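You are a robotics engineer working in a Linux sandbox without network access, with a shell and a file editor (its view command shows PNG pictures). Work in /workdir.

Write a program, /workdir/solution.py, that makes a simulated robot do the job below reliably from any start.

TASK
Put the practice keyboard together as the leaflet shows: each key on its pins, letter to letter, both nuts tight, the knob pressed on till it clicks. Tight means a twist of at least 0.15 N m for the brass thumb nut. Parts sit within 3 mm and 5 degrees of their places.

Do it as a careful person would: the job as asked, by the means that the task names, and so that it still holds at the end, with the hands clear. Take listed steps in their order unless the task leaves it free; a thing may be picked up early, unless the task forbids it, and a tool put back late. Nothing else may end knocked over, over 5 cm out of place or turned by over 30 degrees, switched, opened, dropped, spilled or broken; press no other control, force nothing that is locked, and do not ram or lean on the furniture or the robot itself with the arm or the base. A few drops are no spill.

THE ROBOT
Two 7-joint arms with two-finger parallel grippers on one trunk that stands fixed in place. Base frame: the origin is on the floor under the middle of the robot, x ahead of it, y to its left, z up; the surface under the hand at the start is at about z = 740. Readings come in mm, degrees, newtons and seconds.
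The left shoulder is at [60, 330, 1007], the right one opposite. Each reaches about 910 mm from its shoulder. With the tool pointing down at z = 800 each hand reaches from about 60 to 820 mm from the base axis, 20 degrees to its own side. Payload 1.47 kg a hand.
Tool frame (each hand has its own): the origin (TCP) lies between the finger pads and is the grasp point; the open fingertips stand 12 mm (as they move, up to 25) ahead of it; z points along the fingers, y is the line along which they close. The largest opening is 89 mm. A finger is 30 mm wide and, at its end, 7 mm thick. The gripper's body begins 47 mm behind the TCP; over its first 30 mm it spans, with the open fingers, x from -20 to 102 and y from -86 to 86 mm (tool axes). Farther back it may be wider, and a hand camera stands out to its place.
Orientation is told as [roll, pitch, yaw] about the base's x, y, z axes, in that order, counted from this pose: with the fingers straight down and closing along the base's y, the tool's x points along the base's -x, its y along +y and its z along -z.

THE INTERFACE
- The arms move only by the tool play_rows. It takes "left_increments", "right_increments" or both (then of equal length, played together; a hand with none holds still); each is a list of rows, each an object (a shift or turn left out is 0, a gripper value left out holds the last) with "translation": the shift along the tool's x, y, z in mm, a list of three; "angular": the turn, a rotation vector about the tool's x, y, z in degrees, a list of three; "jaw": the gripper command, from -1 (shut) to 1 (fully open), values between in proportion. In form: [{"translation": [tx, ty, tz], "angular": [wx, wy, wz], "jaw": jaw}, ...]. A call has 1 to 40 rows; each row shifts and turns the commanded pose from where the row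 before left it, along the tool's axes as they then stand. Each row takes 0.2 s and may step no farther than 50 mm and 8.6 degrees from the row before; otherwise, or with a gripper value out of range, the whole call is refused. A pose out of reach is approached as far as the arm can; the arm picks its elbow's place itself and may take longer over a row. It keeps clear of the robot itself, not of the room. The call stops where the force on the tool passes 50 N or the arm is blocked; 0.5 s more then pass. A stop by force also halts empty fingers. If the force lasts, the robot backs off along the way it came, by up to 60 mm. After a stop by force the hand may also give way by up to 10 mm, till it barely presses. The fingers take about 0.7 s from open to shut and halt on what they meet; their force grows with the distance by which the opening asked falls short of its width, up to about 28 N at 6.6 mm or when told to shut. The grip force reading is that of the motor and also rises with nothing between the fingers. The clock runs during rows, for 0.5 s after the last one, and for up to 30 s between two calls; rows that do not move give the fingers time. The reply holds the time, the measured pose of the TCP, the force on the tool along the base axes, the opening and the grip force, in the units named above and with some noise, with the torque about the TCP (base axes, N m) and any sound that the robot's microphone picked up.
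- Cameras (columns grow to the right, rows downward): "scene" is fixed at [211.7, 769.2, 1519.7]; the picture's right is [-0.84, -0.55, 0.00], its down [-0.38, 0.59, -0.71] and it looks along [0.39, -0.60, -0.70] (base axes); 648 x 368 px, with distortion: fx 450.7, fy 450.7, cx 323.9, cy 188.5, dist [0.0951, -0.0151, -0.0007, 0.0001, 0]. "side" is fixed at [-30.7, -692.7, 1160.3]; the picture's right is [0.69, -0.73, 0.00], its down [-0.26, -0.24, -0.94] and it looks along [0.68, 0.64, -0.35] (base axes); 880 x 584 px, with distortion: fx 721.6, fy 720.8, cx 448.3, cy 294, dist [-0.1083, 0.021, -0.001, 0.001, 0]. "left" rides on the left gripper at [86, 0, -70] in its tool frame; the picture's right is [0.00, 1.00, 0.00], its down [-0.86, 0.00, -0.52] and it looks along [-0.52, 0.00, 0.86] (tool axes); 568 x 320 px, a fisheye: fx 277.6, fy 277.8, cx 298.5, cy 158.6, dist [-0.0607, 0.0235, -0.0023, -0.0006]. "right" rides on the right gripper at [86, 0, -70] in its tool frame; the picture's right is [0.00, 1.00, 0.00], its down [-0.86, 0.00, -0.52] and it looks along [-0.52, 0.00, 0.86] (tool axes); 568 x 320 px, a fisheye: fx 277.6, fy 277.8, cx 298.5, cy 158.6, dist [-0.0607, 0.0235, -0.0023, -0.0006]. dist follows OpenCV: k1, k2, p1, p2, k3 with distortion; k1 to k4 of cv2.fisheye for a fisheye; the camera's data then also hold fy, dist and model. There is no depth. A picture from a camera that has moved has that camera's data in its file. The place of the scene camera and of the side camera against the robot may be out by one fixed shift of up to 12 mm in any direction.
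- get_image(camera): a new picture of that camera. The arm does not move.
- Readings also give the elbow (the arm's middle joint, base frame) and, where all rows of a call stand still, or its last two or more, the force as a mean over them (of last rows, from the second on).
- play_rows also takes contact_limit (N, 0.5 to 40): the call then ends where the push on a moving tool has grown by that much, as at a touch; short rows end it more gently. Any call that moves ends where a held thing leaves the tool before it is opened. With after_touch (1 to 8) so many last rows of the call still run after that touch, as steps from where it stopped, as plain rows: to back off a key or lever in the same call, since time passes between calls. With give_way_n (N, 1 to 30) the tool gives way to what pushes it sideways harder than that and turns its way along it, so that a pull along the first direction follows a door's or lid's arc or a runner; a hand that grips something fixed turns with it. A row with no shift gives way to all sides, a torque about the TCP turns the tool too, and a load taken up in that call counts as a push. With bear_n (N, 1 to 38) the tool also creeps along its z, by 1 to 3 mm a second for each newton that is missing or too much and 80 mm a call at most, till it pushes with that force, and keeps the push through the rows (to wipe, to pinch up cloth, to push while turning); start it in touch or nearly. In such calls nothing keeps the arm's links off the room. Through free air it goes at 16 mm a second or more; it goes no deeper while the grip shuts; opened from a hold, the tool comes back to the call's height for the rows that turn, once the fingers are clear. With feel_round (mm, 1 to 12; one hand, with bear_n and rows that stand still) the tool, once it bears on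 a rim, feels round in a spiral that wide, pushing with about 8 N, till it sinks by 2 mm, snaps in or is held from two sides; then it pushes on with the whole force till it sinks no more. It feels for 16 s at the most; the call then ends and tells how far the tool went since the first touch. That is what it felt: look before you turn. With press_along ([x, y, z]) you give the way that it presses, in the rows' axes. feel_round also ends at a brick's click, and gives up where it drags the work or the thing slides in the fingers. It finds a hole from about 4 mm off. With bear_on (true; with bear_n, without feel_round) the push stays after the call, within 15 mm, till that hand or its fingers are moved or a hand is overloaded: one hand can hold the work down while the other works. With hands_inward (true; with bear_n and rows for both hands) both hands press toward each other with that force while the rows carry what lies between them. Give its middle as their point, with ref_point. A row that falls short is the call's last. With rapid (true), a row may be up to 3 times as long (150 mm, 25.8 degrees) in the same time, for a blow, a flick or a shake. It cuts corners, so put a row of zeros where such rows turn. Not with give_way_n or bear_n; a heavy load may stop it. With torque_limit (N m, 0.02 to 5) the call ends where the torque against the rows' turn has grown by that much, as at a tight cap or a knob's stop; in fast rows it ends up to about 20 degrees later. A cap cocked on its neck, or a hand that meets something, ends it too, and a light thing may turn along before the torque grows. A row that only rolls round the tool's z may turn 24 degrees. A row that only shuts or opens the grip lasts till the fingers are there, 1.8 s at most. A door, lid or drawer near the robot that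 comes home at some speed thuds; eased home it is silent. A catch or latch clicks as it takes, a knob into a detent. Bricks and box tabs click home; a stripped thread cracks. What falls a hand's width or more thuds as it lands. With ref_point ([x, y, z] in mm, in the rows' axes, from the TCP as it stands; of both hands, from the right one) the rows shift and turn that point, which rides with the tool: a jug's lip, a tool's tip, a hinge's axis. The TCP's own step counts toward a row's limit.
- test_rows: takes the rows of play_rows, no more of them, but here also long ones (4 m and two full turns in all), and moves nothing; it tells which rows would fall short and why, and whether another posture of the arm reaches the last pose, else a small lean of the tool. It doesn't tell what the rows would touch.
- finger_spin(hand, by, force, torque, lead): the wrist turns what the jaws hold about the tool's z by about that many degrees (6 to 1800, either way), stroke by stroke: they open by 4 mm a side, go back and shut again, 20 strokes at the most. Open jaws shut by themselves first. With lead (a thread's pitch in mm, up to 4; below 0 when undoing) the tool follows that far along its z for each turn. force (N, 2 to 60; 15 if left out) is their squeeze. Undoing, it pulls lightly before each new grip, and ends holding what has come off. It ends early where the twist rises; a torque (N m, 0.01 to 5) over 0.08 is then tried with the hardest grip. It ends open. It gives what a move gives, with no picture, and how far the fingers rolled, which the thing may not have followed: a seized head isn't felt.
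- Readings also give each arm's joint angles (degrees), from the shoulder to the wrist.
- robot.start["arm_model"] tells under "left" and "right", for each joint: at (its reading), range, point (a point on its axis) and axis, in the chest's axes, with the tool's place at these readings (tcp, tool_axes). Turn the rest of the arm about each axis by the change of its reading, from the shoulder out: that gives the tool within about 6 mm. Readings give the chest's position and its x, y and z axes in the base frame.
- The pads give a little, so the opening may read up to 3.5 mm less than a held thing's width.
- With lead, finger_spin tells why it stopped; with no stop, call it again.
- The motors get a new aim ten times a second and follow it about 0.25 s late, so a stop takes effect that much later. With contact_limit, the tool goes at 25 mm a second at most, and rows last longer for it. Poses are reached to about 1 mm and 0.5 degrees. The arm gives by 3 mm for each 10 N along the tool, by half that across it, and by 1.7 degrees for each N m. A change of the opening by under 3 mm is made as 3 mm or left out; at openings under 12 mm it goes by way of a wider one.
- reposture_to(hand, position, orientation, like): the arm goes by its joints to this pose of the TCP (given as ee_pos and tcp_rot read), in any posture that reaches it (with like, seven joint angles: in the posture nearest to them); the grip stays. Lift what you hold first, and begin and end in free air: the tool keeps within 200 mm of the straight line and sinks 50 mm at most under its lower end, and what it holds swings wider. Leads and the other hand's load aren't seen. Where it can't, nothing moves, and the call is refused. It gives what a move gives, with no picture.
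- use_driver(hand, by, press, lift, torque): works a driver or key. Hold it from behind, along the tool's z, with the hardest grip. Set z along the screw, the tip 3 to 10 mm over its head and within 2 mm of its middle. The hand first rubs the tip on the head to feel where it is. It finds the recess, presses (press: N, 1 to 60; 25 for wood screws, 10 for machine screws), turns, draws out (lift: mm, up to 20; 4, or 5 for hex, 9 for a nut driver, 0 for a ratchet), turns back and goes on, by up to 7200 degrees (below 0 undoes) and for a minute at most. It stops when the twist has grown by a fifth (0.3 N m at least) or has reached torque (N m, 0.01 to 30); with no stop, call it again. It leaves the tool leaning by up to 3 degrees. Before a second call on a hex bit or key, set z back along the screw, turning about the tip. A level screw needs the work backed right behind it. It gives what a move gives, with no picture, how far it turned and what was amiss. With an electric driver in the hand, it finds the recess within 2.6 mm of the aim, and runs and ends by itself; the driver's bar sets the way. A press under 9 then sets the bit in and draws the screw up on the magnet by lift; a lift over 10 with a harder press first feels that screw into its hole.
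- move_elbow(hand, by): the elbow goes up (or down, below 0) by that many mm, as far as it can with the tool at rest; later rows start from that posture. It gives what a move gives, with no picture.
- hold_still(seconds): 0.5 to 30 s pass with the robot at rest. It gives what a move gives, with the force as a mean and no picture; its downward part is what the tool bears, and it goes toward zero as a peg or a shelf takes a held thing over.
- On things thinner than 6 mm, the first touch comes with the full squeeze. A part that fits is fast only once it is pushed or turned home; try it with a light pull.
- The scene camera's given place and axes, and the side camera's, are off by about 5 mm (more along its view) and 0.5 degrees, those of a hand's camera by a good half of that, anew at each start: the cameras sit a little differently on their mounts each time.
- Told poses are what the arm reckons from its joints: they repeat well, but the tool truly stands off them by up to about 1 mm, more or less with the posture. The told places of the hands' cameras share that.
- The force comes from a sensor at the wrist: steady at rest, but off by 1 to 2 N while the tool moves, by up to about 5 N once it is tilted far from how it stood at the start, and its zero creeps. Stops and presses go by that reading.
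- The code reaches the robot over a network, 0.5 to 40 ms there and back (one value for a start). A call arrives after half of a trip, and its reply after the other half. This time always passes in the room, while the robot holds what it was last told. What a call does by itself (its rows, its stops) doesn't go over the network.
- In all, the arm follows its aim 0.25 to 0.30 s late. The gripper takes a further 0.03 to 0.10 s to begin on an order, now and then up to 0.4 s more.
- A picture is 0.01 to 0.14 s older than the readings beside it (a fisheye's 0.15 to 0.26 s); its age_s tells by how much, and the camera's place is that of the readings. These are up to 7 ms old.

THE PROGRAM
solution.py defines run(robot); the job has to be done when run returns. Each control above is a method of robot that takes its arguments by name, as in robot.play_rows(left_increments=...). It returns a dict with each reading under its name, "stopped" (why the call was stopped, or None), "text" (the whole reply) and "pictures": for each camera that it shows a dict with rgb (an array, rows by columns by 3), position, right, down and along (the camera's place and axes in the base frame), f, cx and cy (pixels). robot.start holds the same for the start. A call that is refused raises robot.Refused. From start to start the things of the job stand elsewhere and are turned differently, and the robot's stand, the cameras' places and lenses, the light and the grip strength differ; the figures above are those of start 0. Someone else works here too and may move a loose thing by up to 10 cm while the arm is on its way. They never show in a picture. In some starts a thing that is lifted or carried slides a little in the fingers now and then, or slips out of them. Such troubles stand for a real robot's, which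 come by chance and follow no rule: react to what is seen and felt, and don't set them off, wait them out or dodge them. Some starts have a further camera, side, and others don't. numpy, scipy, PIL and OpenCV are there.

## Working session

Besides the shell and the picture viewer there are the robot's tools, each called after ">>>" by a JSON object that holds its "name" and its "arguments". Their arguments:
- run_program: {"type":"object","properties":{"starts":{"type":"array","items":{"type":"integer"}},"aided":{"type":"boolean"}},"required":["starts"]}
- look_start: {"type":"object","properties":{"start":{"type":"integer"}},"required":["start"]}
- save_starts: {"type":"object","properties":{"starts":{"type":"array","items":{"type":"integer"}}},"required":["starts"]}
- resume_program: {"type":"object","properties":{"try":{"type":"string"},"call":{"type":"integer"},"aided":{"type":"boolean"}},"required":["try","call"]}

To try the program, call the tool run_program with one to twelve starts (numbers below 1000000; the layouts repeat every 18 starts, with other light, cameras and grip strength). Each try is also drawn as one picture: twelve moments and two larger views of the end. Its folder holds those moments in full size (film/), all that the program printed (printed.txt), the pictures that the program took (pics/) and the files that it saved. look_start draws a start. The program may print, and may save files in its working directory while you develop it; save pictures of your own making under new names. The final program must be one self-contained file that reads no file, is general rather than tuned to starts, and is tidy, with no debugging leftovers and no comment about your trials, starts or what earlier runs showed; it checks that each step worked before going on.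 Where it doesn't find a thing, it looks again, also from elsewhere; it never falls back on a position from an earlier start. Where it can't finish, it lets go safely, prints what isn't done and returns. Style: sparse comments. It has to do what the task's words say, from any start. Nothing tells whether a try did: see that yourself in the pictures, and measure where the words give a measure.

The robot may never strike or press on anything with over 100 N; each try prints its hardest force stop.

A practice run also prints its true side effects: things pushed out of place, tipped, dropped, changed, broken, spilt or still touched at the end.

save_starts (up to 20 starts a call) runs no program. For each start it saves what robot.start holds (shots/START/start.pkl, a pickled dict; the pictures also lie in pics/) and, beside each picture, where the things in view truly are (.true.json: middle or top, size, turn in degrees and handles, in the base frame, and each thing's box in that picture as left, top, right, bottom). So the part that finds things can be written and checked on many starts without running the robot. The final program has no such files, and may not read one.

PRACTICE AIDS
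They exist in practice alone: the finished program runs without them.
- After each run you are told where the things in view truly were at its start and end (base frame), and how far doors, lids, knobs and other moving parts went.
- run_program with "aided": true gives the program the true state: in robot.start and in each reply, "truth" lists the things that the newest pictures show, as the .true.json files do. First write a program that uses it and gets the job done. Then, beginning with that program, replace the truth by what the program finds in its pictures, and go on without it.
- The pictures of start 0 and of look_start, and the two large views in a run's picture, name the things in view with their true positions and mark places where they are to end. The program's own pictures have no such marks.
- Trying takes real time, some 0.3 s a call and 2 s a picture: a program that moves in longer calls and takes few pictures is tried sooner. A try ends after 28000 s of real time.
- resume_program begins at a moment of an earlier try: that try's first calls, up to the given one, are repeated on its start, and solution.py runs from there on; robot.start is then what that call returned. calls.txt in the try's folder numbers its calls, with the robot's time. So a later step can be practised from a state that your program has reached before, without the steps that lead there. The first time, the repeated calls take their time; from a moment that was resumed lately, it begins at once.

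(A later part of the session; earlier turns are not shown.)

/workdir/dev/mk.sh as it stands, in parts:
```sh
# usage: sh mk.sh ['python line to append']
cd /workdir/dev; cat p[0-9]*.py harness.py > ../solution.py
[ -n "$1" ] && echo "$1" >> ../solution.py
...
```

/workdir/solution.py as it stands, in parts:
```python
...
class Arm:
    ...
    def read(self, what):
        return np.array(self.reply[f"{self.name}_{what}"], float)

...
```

View /workdir/runs/036_start188/film.png

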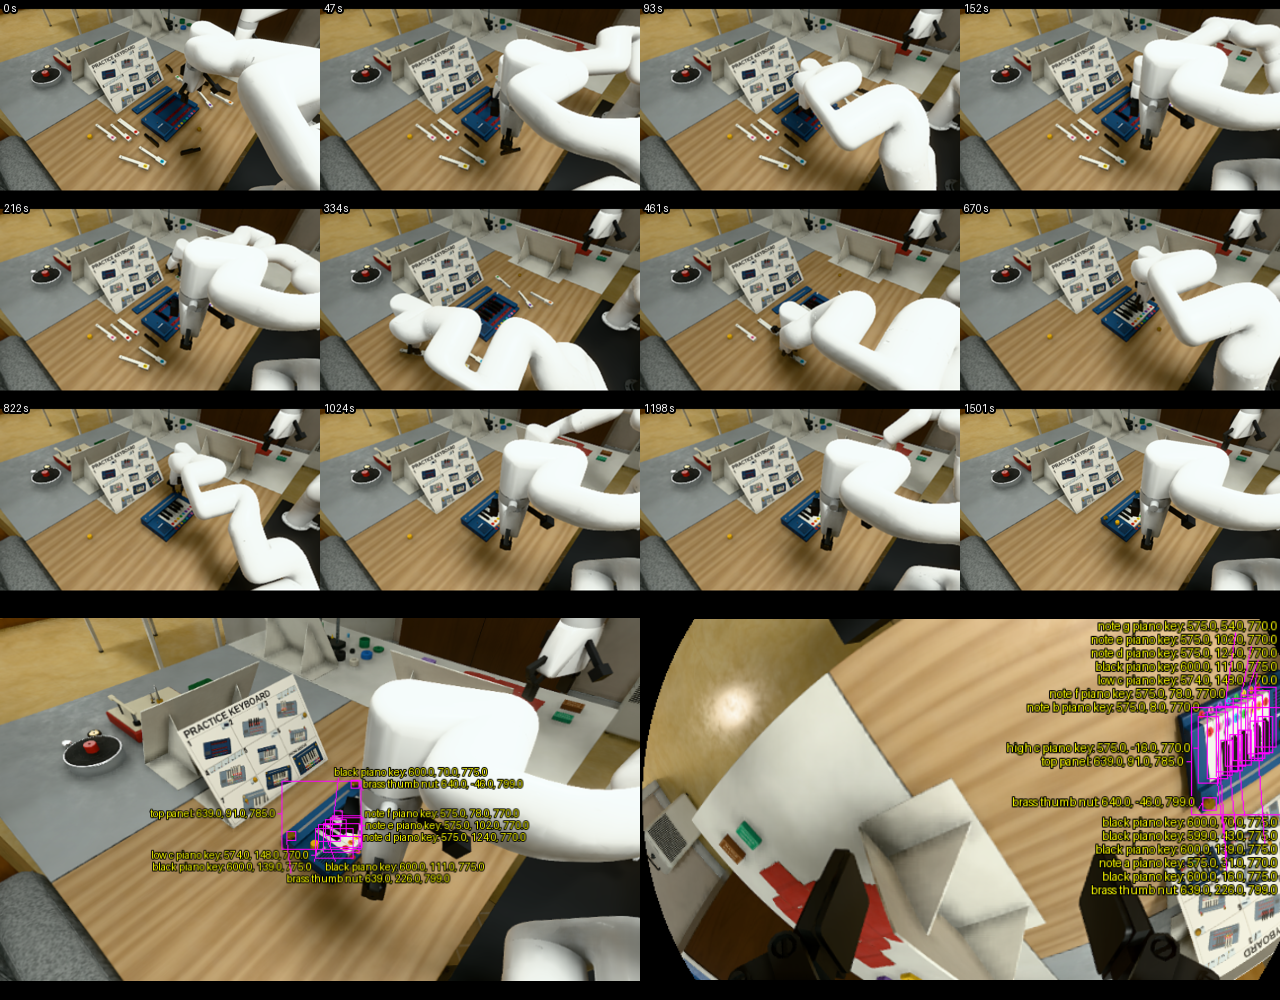

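```bash
cd /workdir/runs; ls 036_start183 036_start183/film; head -c 1500 036_start183/calls.txt; echo; for r in 036_*; do echo $r $(grep -c 'rose to the torque' $r/calls.txt) $(grep -ci 'thud' $r/calls.txt) $(grep -ciE 'snap|click' $r/calls.txt); done; cat /tmp/df.py
```

```text
036_start183:
calls.txt
film
film.png
pics
printed.txt
solution.py

036_start183/film:
00_0s.png
01_35s.png
02_91s.png
03_134s.png
04_189s.png
05_297s.png
06_410s.png
07_634s.png
08_741s.png
09_865s.png
10_1090s.png
11_1314s.png
1 2.0 s play_rows
2 3.5 s play_rows
3 4.5 s hold_still
4 4.5 s get_image
5 6.4 s play_rows
6 7.4 s hold_still
7 7.4 s get_image
8 11.5 s play_rows
9 12.5 s hold_still
10 12.5 s get_image
11 16.7 s play_rows
12 17.7 s hold_still
13 17.7 s get_image
14 20.6 s play_rows
15 21.6 s hold_still
16 21.6 s get_image
17 23.8 s play_rows
18 24.8 s hold_still
19 24.8 s get_image
20 26.6 s play_rows
21 27.6 s hold_still
22 27.6 s get_image
23 29.4 s play_rows
24 30.4 s hold_still
25 30.4 s get_image
26 32.2 s play_rows
27 33.2 s hold_still
28 33.2 s get_image
29 35.0 s play_rows
30 38.1 s play_rows
31 39.1 s hold_still
32 39.1 s get_image
33 41.1 s play_rows
34 42.1 s hold_still
35 42.1 s get_image
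36 46.2 s play_rows
37 47.2 s hold_still
38 47.2 s get_image
39 51.4 s play_rows
40 52.4 s hold_still
41 52.4 s get_image
42 54.2 s play_rows
43 55.2 s hold_still
44 55.2 s get_image
45 57.2 s play_rows
46 58.2 s hold_still
47 58.2 s get_image
48 60.0 s play_rows
49 61.0 s hold_still
50 61.0 s get_image
51 71.1 s play_rows
52 72.1 s hold_still
53 72.1 s get_image
54 73.1 s play_rows
55 73.8 s play_rows
56 74.7 s play_rows
57 76.3 s play_rows
58 77.2 s play_rows
59 78.2 s play_rows
60 82.8 s play_rows
61 83.8 s hold_still
62 83.8 s get_image
63 84.7 s play_rows
64 86.2 s play_rows
65 87.0 s play_rows
66 87.7 s play_rows
67 91.1 s play_rows
68 92.0 s play_rows
69 92.8 s play_rows
70 94.1 s play_rows
71 95.1 s hold_still
72 95.1 s get_image
73 98.0 s play_rows
74 99.0 s hold_still
75 99.0 s get_im
036_start180 0 0 0
036_start181 0 0 0
036_start182 0 0 0
036_start183 0 0 0
036_start184 0 0 0
036_start185 0 0 0
036_start186 0 0 0
036_start187 0 0 0
036_start188 0 0 0
036_start189 0 0 0
036_start190 0 0 0
036_start191 0 0 0
import sys,glob,cv2,numpy as np
ims=[]
for r in sorted(sum((glob.glob(f'/workdir/runs/{a}_start*') for a in sys.argv[1:]),[])):
    F=sorted(f for f in glob.glob(r+'/film/*.*g'))
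    F=[f for f in F if cv2.imread(f).shape==cv2.imread(F[0]).shape][:12]
    if not F: print('none',r); continue
    a,b=cv2.imread(F[0]),cv2.imread(F[-1]); g=lambda x:cv2.cvtColor(x,cv2.COLOR_BGR2GRAY)
    im=np.dstack([g(b),g(b),g(a)]); h,w=im.shape[:2]
    im=cv2.resize(im[:int(h*.62),int(w*.15):int(w*.85)],(300,160),interpolation=cv2.INTER_AREA); cv2.putText(im,r.split('start')[1],(2,150),0,.5,(0,255,255),2); ims.append(im)
while len(ims)%4: ims.append(0*ims[0])
cv2.imwrite('/tmp/a.png',np.vstack([np.hstack(ims[i:i+4]) for i in range(0,len(ims),4)]))
```

```bash
cd /workdir/runs; python3 /tmp/df.py 036; python3 - <<'EOF'
import glob,cv2,numpy as np,os
ims=[]
for r in sorted(glob.glob('036_start*')):
    F=sorted(glob.glob(r+'/pics/*.png'))
    print(r,len(F),F[-1], open(r+'/solution.py').read()==open('/workdir/solution.py').read())
    im=cv2.imread(F[-1])[0:300,70:520].copy(); cv2.putText(im,r[-3:],(4,20),0,.7,(0,255,255),2); ims.append(im)
cv2.imwrite('/tmp/b.png',np.vstack([np.hstack(ims[i:i+3]) for i in range(0,12,3)]))
EOF
```

```text
036_start180 94 036_start180/pics/700_left.png True
036_start181 85 036_start181/pics/632_left.png True
036_start182 85 036_start182/pics/636_left.png True
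036_start183 102 036_start183/pics/727_left.png True
036_start184 82 036_start184/pics/608_left.png True
036_start185 73 036_start185/pics/558_left.png True
036_start186 76 036_start186/pics/590_left.png True
036_start187 76 036_start187/pics/595_left.png True
036_start188 120 036_start188/pics/872_left.png True
036_start189 84 036_start189/pics/622_left.png True
036_start190 83 036_start190/pics/642_left.png True
036_start191 91 036_start191/pics/635_left.png True
```

View /tmp/b.png

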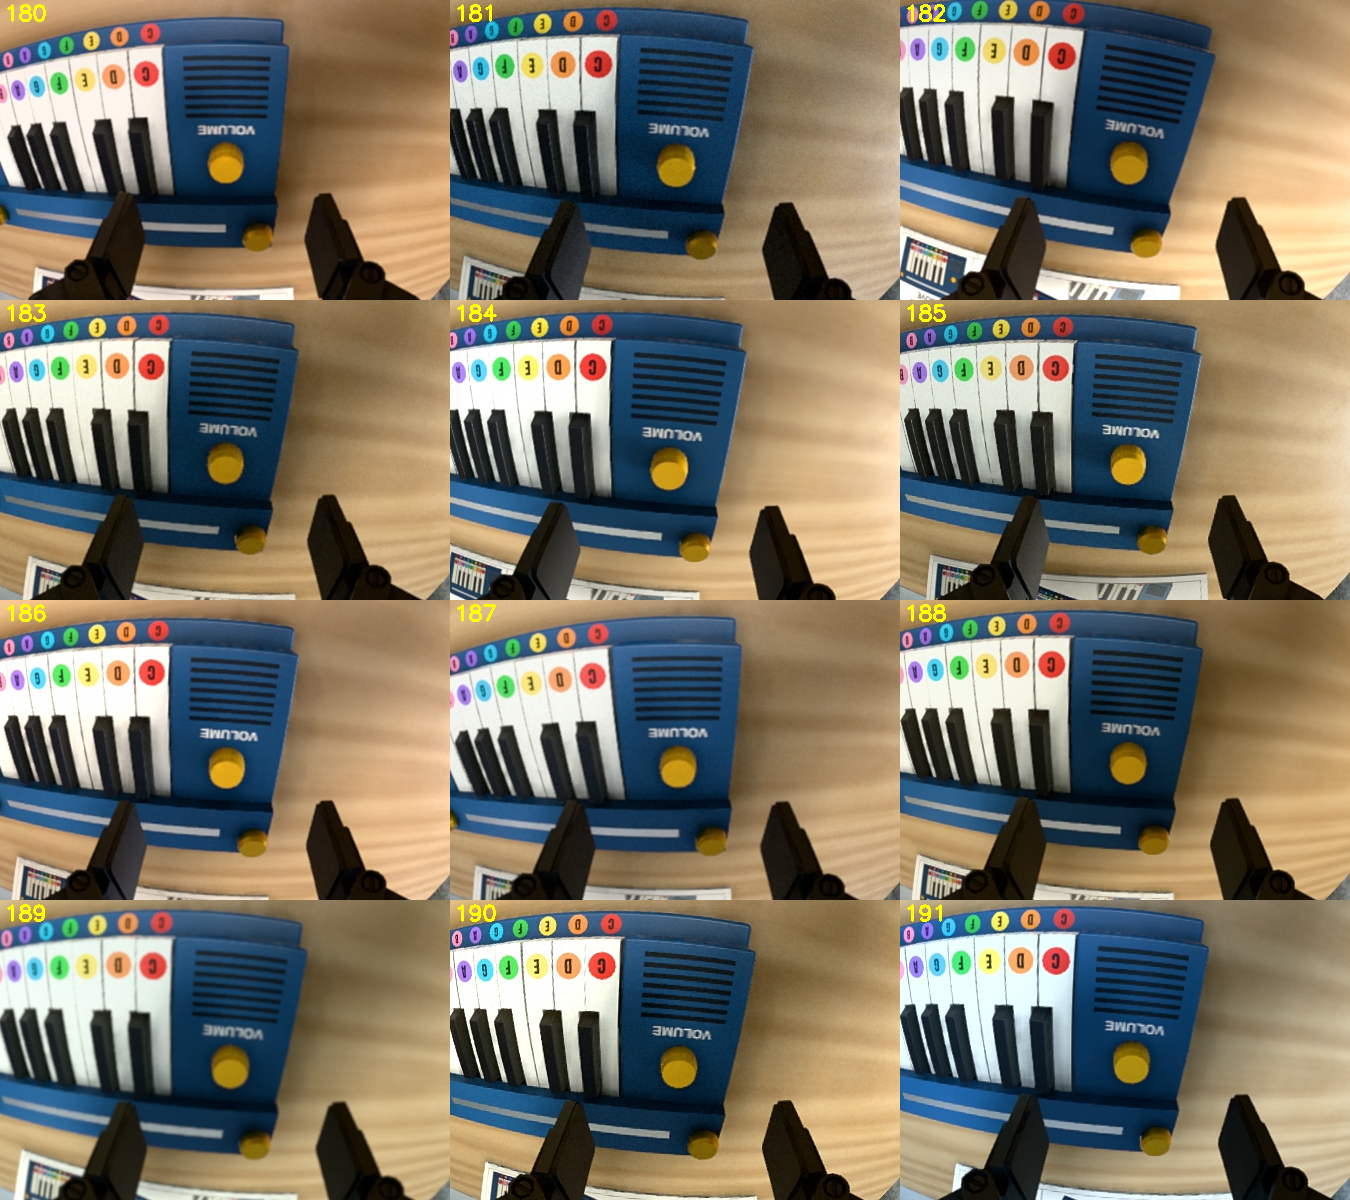

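View /tmp/a.png

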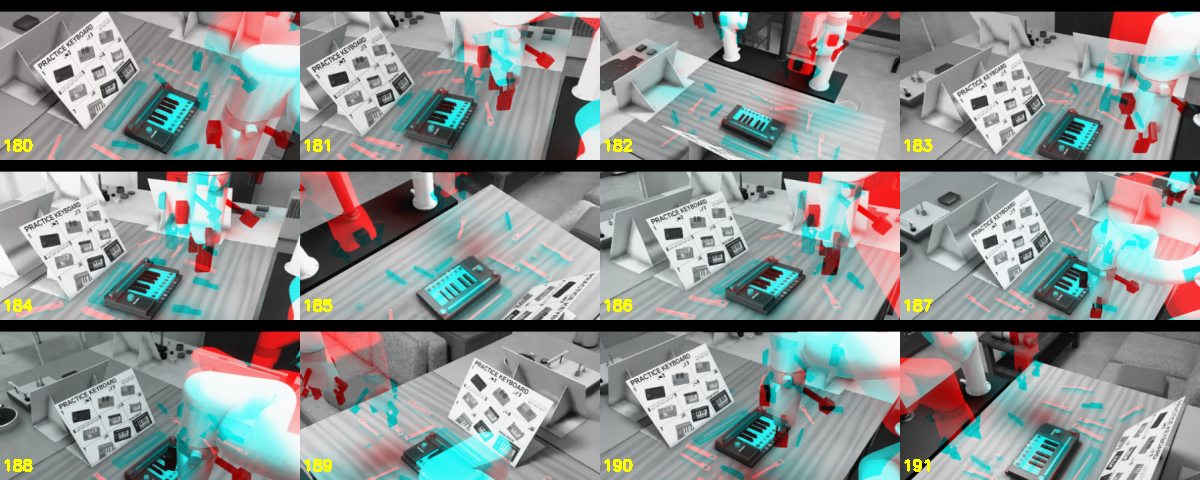

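>>> {"name": "run_program", "arguments": {"starts": [192,193,194,195,196,197]}}

```text
start 192: the program ran to its end; ended at 1290 s after 640 calls; force stops 0; side effects: none; picture: runs/037_start192/film.png
truly, at the start (base frame, mm): low c piano key middle [540.0, 626.0, 748.0], turned -53.0 degrees; black piano key middle [409.0, 338.0, 753.0], turned -7.0 degrees; note d piano key middle [705.0, -148.0, 748.0], turned -57.0 degrees; black piano key middle [416.0, 12.0, 753.0], turned 117.0 degrees; note e piano key middle [574.0, 505.0, 748.0], turned -86.0 degrees; note f piano key middle [692.0, -15.0, 748.0], turned -97.0 degrees; black piano key middle [538.0, -152.0, 753.0], turned -151.0 degrees; note g piano key middle [575.0, 449.0, 748.0], turned -90.0 degrees; black piano key middle [642.0, 593.0, 753.0], turned 14.0 degrees; note a piano key middle [577.0, -65.0, 748.0], turned -93.0 degrees; black piano key middle [538.0, -253.0, 753.0], turned 68.0 degrees; note b piano key middle [850.0, 448.0, 748.0], turned -75.0 degrees; high c piano key middle [658.0, 387.0, 748.0], turned 93.0 degrees; top panel middle [767.0, 177.0, 746.0], turned -87.0 degrees; brass thumb nut middle [823.0, -214.0, 748.0], turned -84.0 degrees; brass thumb nut middle [415.0, -69.0, 748.0], turned 58.0 degrees
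truly, at the end (base frame, mm): low c piano key middle [623.0, 248.0, 770.0], turned -90.0 degrees; black piano key middle [647.0, 142.0, 775.0], turned -91.0 degrees; note d piano key middle [622.0, 225.0, 770.0], turned -90.0 degrees; black piano key middle [646.0, 116.0, 775.0], turned -90.0 degrees; note e piano key middle [622.0, 201.0, 770.0], turned -90.0 degrees; note f piano key middle [622.0, 179.0, 770.0], turned -90.0 degrees; black piano key middle [647.0, 210.0, 775.0], turned -90.0 degrees; note g piano key middle [622.0, 155.0, 770.0], turned -90.0 degrees; black piano key middle [646.0, 170.0, 775.0], turned -90.0 degrees; note a piano key middle [621.0, 131.0, 770.0], turned -90.0 degrees; black piano key middle [647.0, 239.0, 775.0], turned -91.0 degrees; note b piano key middle [621.0, 108.0, 770.0], turned -90.0 degrees; high c piano key middle [621.0, 84.0, 770.0], turned -90.0 degrees; top panel middle [686.0, 191.0, 785.0], turned -90.0 degrees; brass thumb nut middle [687.0, 326.0, 799.0], turned 50.0 degrees; brass thumb nut middle [685.0, 54.0, 799.0], turned 174.0 degrees
Setback with the low C: the fingers missed the low C
Setback with the top panel: the left arm was stopped: stopped in row 11 (left hand): the held thing left the tool; the commanded pose is now the measured one
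The keyboard is together.

start 193: the program ran to its end; ended at 1262 s after 638 calls; force stops 0; side effects: none; picture: runs/037_start193/film.png
truly, at the start (base frame, mm): low c piano key middle [700.0, 305.0, 748.0], turned -98.0 degrees; black piano key middle [553.0, 475.0, 753.0], turned -87.0 degrees; note d piano key middle [827.0, -276.0, 748.0], turned 104.0 degrees; black piano key middle [672.0, -135.0, 753.0], turned 85.0 degrees; note e piano key middle [397.0, 414.0, 748.0], turned 64.0 degrees; note f piano key middle [523.0, -167.0, 748.0], turned -104.0 degrees; black piano key middle [516.0, -342.0, 753.0], turned -48.0 degrees; note g piano key middle [464.0, 293.0, 748.0], turned -60.0 degrees; black piano key middle [680.0, 517.0, 753.0], turned 135.0 degrees; note a piano key middle [474.0, -250.0, 748.0], turned -88.0 degrees; black piano key middle [633.0, -224.0, 753.0], turned -89.0 degrees; note b piano key middle [659.0, 371.0, 748.0], turned -82.0 degrees; high c piano key middle [686.0, 232.0, 748.0], turned -90.0 degrees; top panel middle [722.0, 53.0, 746.0], turned -91.0 degrees; brass thumb nut middle [654.0, -281.0, 748.0], turned -52.0 degrees; brass thumb nut middle [754.0, -129.0, 748.0], turned -174.0 degrees
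truly, at the end (base frame, mm): low c piano key middle [575.0, 98.0, 770.0], turned -90.0 degrees; black piano key middle [600.0, 61.0, 775.0], turned -90.0 degrees; note d piano key middle [575.0, 75.0, 770.0], turned -90.0 degrees; black piano key middle [600.0, -7.0, 775.0], turned -90.0 degrees; note e piano key middle [575.0, 52.0, 770.0], turned -90.0 degrees; note f piano key middle [576.0, 28.0, 770.0], turned -90.0 degrees; black piano key middle [600.0, -34.0, 775.0], turned -90.0 degrees; note g piano key middle [576.0, 4.0, 770.0], turned -90.0 degrees; black piano key middle [600.0, 89.0, 775.0], turned -90.0 degrees; note a piano key middle [576.0, -19.0, 770.0], turned -90.0 degrees; black piano key middle [600.0, 19.0, 775.0], turned -90.0 degrees; note b piano key middle [576.0, -43.0, 770.0], turned -90.0 degrees; high c piano key middle [576.0, -66.0, 770.0], turned -90.0 degrees; top panel middle [640.0, 41.0, 785.0], turned -90.0 degrees; brass thumb nut middle [640.0, -96.0, 799.0], turned -50.0 degrees; brass thumb nut middle [639.0, 176.0, 799.0], turned -43.0 degrees
Setback with the A: the right arm was stopped: stopped in row 12 (right hand): the held thing left the tool; the commanded pose is now the measured one
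The keyboard is together.

start 194: the program ran to its end; ended at 1220 s after 630 calls; force stops 0; side effects: none; picture: runs/037_start194/film.png
truly, at the start (base frame, mm): low c piano key middle [607.0, 387.0, 748.0], turned -21.0 degrees; black piano key middle [451.0, 434.0, 753.0], turned 150.0 degrees; note d piano key middle [474.0, -203.0, 748.0], turned -72.0 degrees; black piano key middle [378.0, 15.0, 753.0], turned 166.0 degrees; note e piano key middle [376.0, 164.0, 748.0], turned 8.0 degrees; note f piano key middle [795.0, -114.0, 748.0], turned -58.0 degrees; black piano key middle [602.0, -64.0, 753.0], turned -75.0 degrees; note g piano key middle [709.0, 376.0, 748.0], turned -11.0 degrees; black piano key middle [435.0, 542.0, 753.0], turned 123.0 degrees; note a piano key middle [473.0, -134.0, 748.0], turned 88.0 degrees; black piano key middle [516.0, -308.0, 753.0], turned -97.0 degrees; note b piano key middle [847.0, 471.0, 748.0], turned -102.0 degrees; high c piano key middle [641.0, 512.0, 748.0], turned -92.0 degrees; top panel middle [733.0, 105.0, 746.0], turned 95.0 degrees; brass thumb nut middle [711.0, -230.0, 748.0], turned -125.0 degrees; brass thumb nut middle [658.0, -224.0, 748.0], turned -2.0 degrees
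truly, at the end (base frame, mm): low c piano key middle [572.0, 199.0, 770.0], turned -90.0 degrees; black piano key middle [598.0, 160.0, 775.0], turned -90.0 degrees; note d piano key middle [573.0, 175.0, 770.0], turned -90.0 degrees; black piano key middle [598.0, 66.0, 775.0], turned -90.0 degrees; note e piano key middle [573.0, 152.0, 770.0], turned -90.0 degrees; note f piano key middle [573.0, 128.0, 770.0], turned -90.0 degrees; black piano key middle [597.0, 93.0, 775.0], turned -90.0 degrees; note g piano key middle [573.0, 104.0, 770.0], turned -90.0 degrees; black piano key middle [597.0, 189.0, 775.0], turned -90.0 degrees; note a piano key middle [573.0, 81.0, 770.0], turned -90.0 degrees; black piano key middle [597.0, 120.0, 775.0], turned -90.0 degrees; note b piano key middle [573.0, 58.0, 770.0], turned -90.0 degrees; high c piano key middle [573.0, 34.0, 770.0], turned -90.0 degrees; top panel middle [636.0, 140.0, 785.0], turned 90.0 degrees; brass thumb nut middle [637.0, 276.0, 799.0], turned -80.0 degrees; brass thumb nut middle [637.0, 4.0, 799.0], turned 14.0 degrees
Setback with the D: the D slipped
Setback with the G: the fingers missed the G
Setback with the top panel: the left arm was stopped: stopped in row 6 (left hand): the held thing left the tool; the commanded pose is now the measured one
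The keyboard is together.

start 195: the program ran to its end; ended at 1166 s after 565 calls; force stops 0; side effects: none; picture: runs/037_start195/film.png
truly, at the start (base frame, mm): low c piano key middle [708.0, 357.0, 748.0], turned -95.0 degrees; black piano key middle [417.0, 70.0, 753.0], turned 115.0 degrees; note d piano key middle [553.0, -106.0, 748.0], turned 89.0 degrees; black piano key middle [644.0, -239.0, 753.0], turned 96.0 degrees; note e piano key middle [471.0, 427.0, 748.0], turned -72.0 degrees; note f piano key middle [753.0, -315.0, 748.0], turned -5.0 degrees; black piano key middle [654.0, -385.0, 753.0], turned 106.0 degrees; note g piano key middle [420.0, 288.0, 748.0], turned -82.0 degrees; black piano key middle [537.0, 572.0, 753.0], turned -113.0 degrees; note a piano key middle [498.0, -214.0, 748.0], turned 67.0 degrees; black piano key middle [717.0, -153.0, 753.0], turned -76.0 degrees; note b piano key middle [678.0, 446.0, 748.0], turned -85.0 degrees; high c piano key middle [674.0, 297.0, 748.0], turned 88.0 degrees; top panel middle [731.0, 96.0, 746.0], turned -81.0 degrees; brass thumb nut middle [606.0, -187.0, 748.0], turned 5.0 degrees; brass thumb nut middle [364.0, -229.0, 748.0], turned -109.0 degrees
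truly, at the end (base frame, mm): low c piano key middle [575.0, 148.0, 770.0], turned -91.0 degrees; black piano key middle [599.0, 110.0, 775.0], turned -90.0 degrees; note d piano key middle [574.0, 125.0, 770.0], turned -90.0 degrees; black piano key middle [599.0, 15.0, 775.0], turned -90.0 degrees; note e piano key middle [574.0, 101.0, 770.0], turned -90.0 degrees; note f piano key middle [575.0, 77.0, 770.0], turned -90.0 degrees; black piano key middle [599.0, 42.0, 775.0], turned -90.0 degrees; note g piano key middle [574.0, 53.0, 770.0], turned -90.0 degrees; black piano key middle [600.0, 139.0, 775.0], turned -90.0 degrees; note a piano key middle [574.0, 31.0, 770.0], turned -90.0 degrees; black piano key middle [599.0, 68.0, 775.0], turned -90.0 degrees; note b piano key middle [574.0, 7.0, 770.0], turned -90.0 degrees; high c piano key middle [574.0, -16.0, 770.0], turned -90.0 degrees; top panel middle [639.0, 90.0, 785.0], turned -90.0 degrees; brass thumb nut middle [638.0, -47.0, 799.0], turned 8.0 degrees; brass thumb nut middle [639.0, 225.0, 799.0], turned -103.0 degrees
The keyboard is together.

start 196: the program ran to its end; ended at 1145 s after 578 calls; force stops 0; side effects: none; picture: runs/037_start196/film.png
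truly, at the start (base frame, mm): low c piano key middle [702.0, 357.0, 748.0], turned -80.0 degrees; black piano key middle [374.0, 195.0, 753.0], turned -159.0 degrees; note d piano key middle [699.0, -160.0, 748.0], turned 173.0 degrees; black piano key middle [427.0, 53.0, 753.0], turned 0.0 degrees; note e piano key middle [647.0, 478.0, 748.0], turned -6.0 degrees; note f piano key middle [554.0, -361.0, 748.0], turned 109.0 degrees; black piano key middle [701.0, -301.0, 753.0], turned 114.0 degrees; note g piano key middle [467.0, 371.0, 748.0], turned -93.0 degrees; black piano key middle [589.0, 584.0, 753.0], turned 95.0 degrees; note a piano key middle [356.0, 36.0, 748.0], turned -3.0 degrees; black piano key middle [446.0, -163.0, 753.0], turned 118.0 degrees; note b piano key middle [775.0, 512.0, 748.0], turned -163.0 degrees; high c piano key middle [695.0, 284.0, 748.0], turned -85.0 degrees; top panel middle [744.0, 83.0, 746.0], turned -85.0 degrees; brass thumb nut middle [627.0, -182.0, 748.0], turned -155.0 degrees; brass thumb nut middle [418.0, -260.0, 748.0], turned 151.0 degrees
truly, at the end (base frame, mm): low c piano key middle [574.0, 148.0, 770.0], turned -90.0 degrees; black piano key middle [599.0, 110.0, 775.0], turned -89.0 degrees; note d piano key middle [574.0, 125.0, 770.0], turned -90.0 degrees; black piano key middle [599.0, 69.0, 775.0], turned -90.0 degrees; note e piano key middle [574.0, 101.0, 770.0], turned -90.0 degrees; note f piano key middle [574.0, 78.0, 770.0], turned -90.0 degrees; black piano key middle [599.0, 43.0, 775.0], turned -90.0 degrees; note g piano key middle [574.0, 54.0, 770.0], turned -90.0 degrees; black piano key middle [599.0, 139.0, 775.0], turned -90.0 degrees; note a piano key middle [575.0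, 31.0, 770.0], turned -90.0 degrees; black piano key middle [600.0, 16.0, 775.0], turned -90.0 degrees; note b piano key middle [575.0, 7.0, 770.0], turned -90.0 degrees; high c piano key middle [575.0, -16.0, 770.0], turned -90.0 degrees; top panel middle [638.0, 90.0, 785.0], turned -90.0 degrees; brass thumb nut middle [639.0, -46.0, 799.0], turned -148.0 degrees; brass thumb nut middle [638.0, 226.0, 799.0], turned -155.0 degrees
Setback with the F: the fingers missed the F
The keyboard is together.

start 197: the program ran to its end; ended at 1079 s after 532 calls; force stops 0; side effects: none; picture: runs/037_start197/film.png
truly, at the start (base frame, mm): low c piano key middle [782.0, 306.0, 748.0], turned 78.0 degrees; black piano key middle [408.0, 25.0, 753.0], turned 26.0 degrees; note d piano key middle [385.0, -305.0, 748.0], turned 109.0 degrees; black piano key middle [608.0, -143.0, 753.0], turned 106.0 degrees; note e piano key middle [605.0, 449.0, 748.0], turned -90.0 degrees; note f piano key middle [815.0, -270.0, 748.0], turned -72.0 degrees; black piano key middle [577.0, -290.0, 753.0], turned -70.0 degrees; note g piano key middle [505.0, 351.0, 748.0], turned 97.0 degrees; black piano key middle [392.0, 192.0, 753.0], turned -12.0 degrees; note a piano key middle [397.0, -129.0, 748.0], turned -51.0 degrees; black piano key middle [733.0, -141.0, 753.0], turned 90.0 degrees; note b piano key middle [753.0, 468.0, 748.0], turned -162.0 degrees; high c piano key middle [616.0, 284.0, 748.0], turned -85.0 degrees; top panel middle [744.0, 58.0, 746.0], turned -87.0 degrees; brass thumb nut middle [597.0, -196.0, 748.0], turned -30.0 degrees; brass thumb nut middle [613.0, -395.0, 748.0], turned -108.0 degrees
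truly, at the end (base frame, mm): low c piano key middle [574.0, 100.0, 770.0], turned -90.0 degrees; black piano key middle [599.0, 21.0, 775.0], turned -90.0 degrees; note d piano key middle [574.0, 76.0, 770.0], turned -90.0 degrees; black piano key middle [599.0, -6.0, 775.0], turned -90.0 degrees; note e piano key middle [575.0, 53.0, 770.0], turned -90.0 degrees; note f piano key middle [574.0, 29.0, 770.0], turned -90.0 degrees; black piano key middle [599.0, -33.0, 775.0], turned -89.0 degrees; note g piano key middle [575.0, 6.0, 770.0], turned -90.0 degrees; black piano key middle [599.0, 90.0, 775.0], turned -89.0 degrees; note a piano key middle [575.0, -18.0, 770.0], turned -90.0 degrees; black piano key middle [599.0, 63.0, 775.0], turned -90.0 degrees; note b piano key middle [575.0, -41.0, 770.0], turned -90.0 degrees; high c piano key middle [575.0, -65.0, 770.0], turned -90.0 degrees; top panel middle [639.0, 42.0, 785.0], turned -89.0 degrees; brass thumb nut middle [639.0, -94.0, 799.0], turned -28.0 degrees; brass thumb nut middle [638.0, 178.0, 799.0], turned 53.0 degrees
The keyboard is together.
```

```bash
cd /workdir/runs; python3 /tmp/df.py 037; python3 - <<'EOF'
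import glob,cv2,numpy as np
ims=[]
for r in sorted(glob.glob('037_start*')):
    F=sorted(glob.glob(r+'/pics/*.png'))
    im=cv2.imread(F[-1])[0:300,20:470].copy(); cv2.putText(im,r[-3:],(4,20),0,.7,(0,255,255),2); ims.append(im)
cv2.imwrite('/tmp/b.png',np.vstack([np.hstack(ims[i:i+3]) for i in range(0,6,3)]))
EOF
for k in 'slipped|left the tool' 'left the tool' 'missed' 'not where it was' 'Setback' 'is together'; do echo "$k: $(cat 03[67]_*/printed.txt | grep -cE "$k") in $(grep -lE "$k" 03[67]_*/printed.txt | wc -l)"; done; cmp /workdir/solution.py 037_start197/solution.py && echo same
```

```text
slipped|left the tool: 13 in 8
left the tool: 10 in 7
missed: 8 in 7
not where it was: 2 in 2
Setback: 23 in 13
is together: 18 in 18
same
```

View /tmp/b.png

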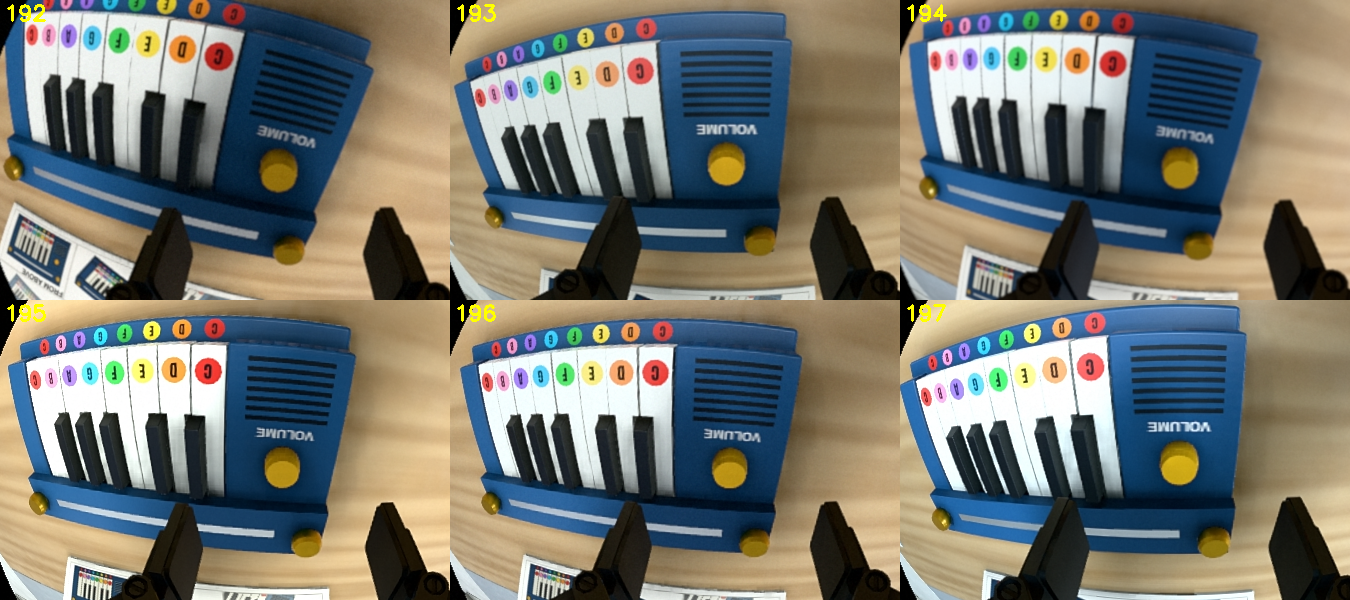

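View /tmp/a.png

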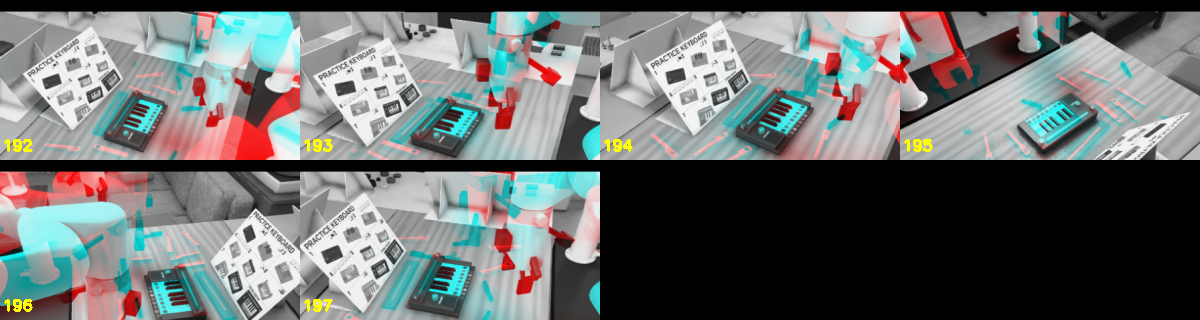

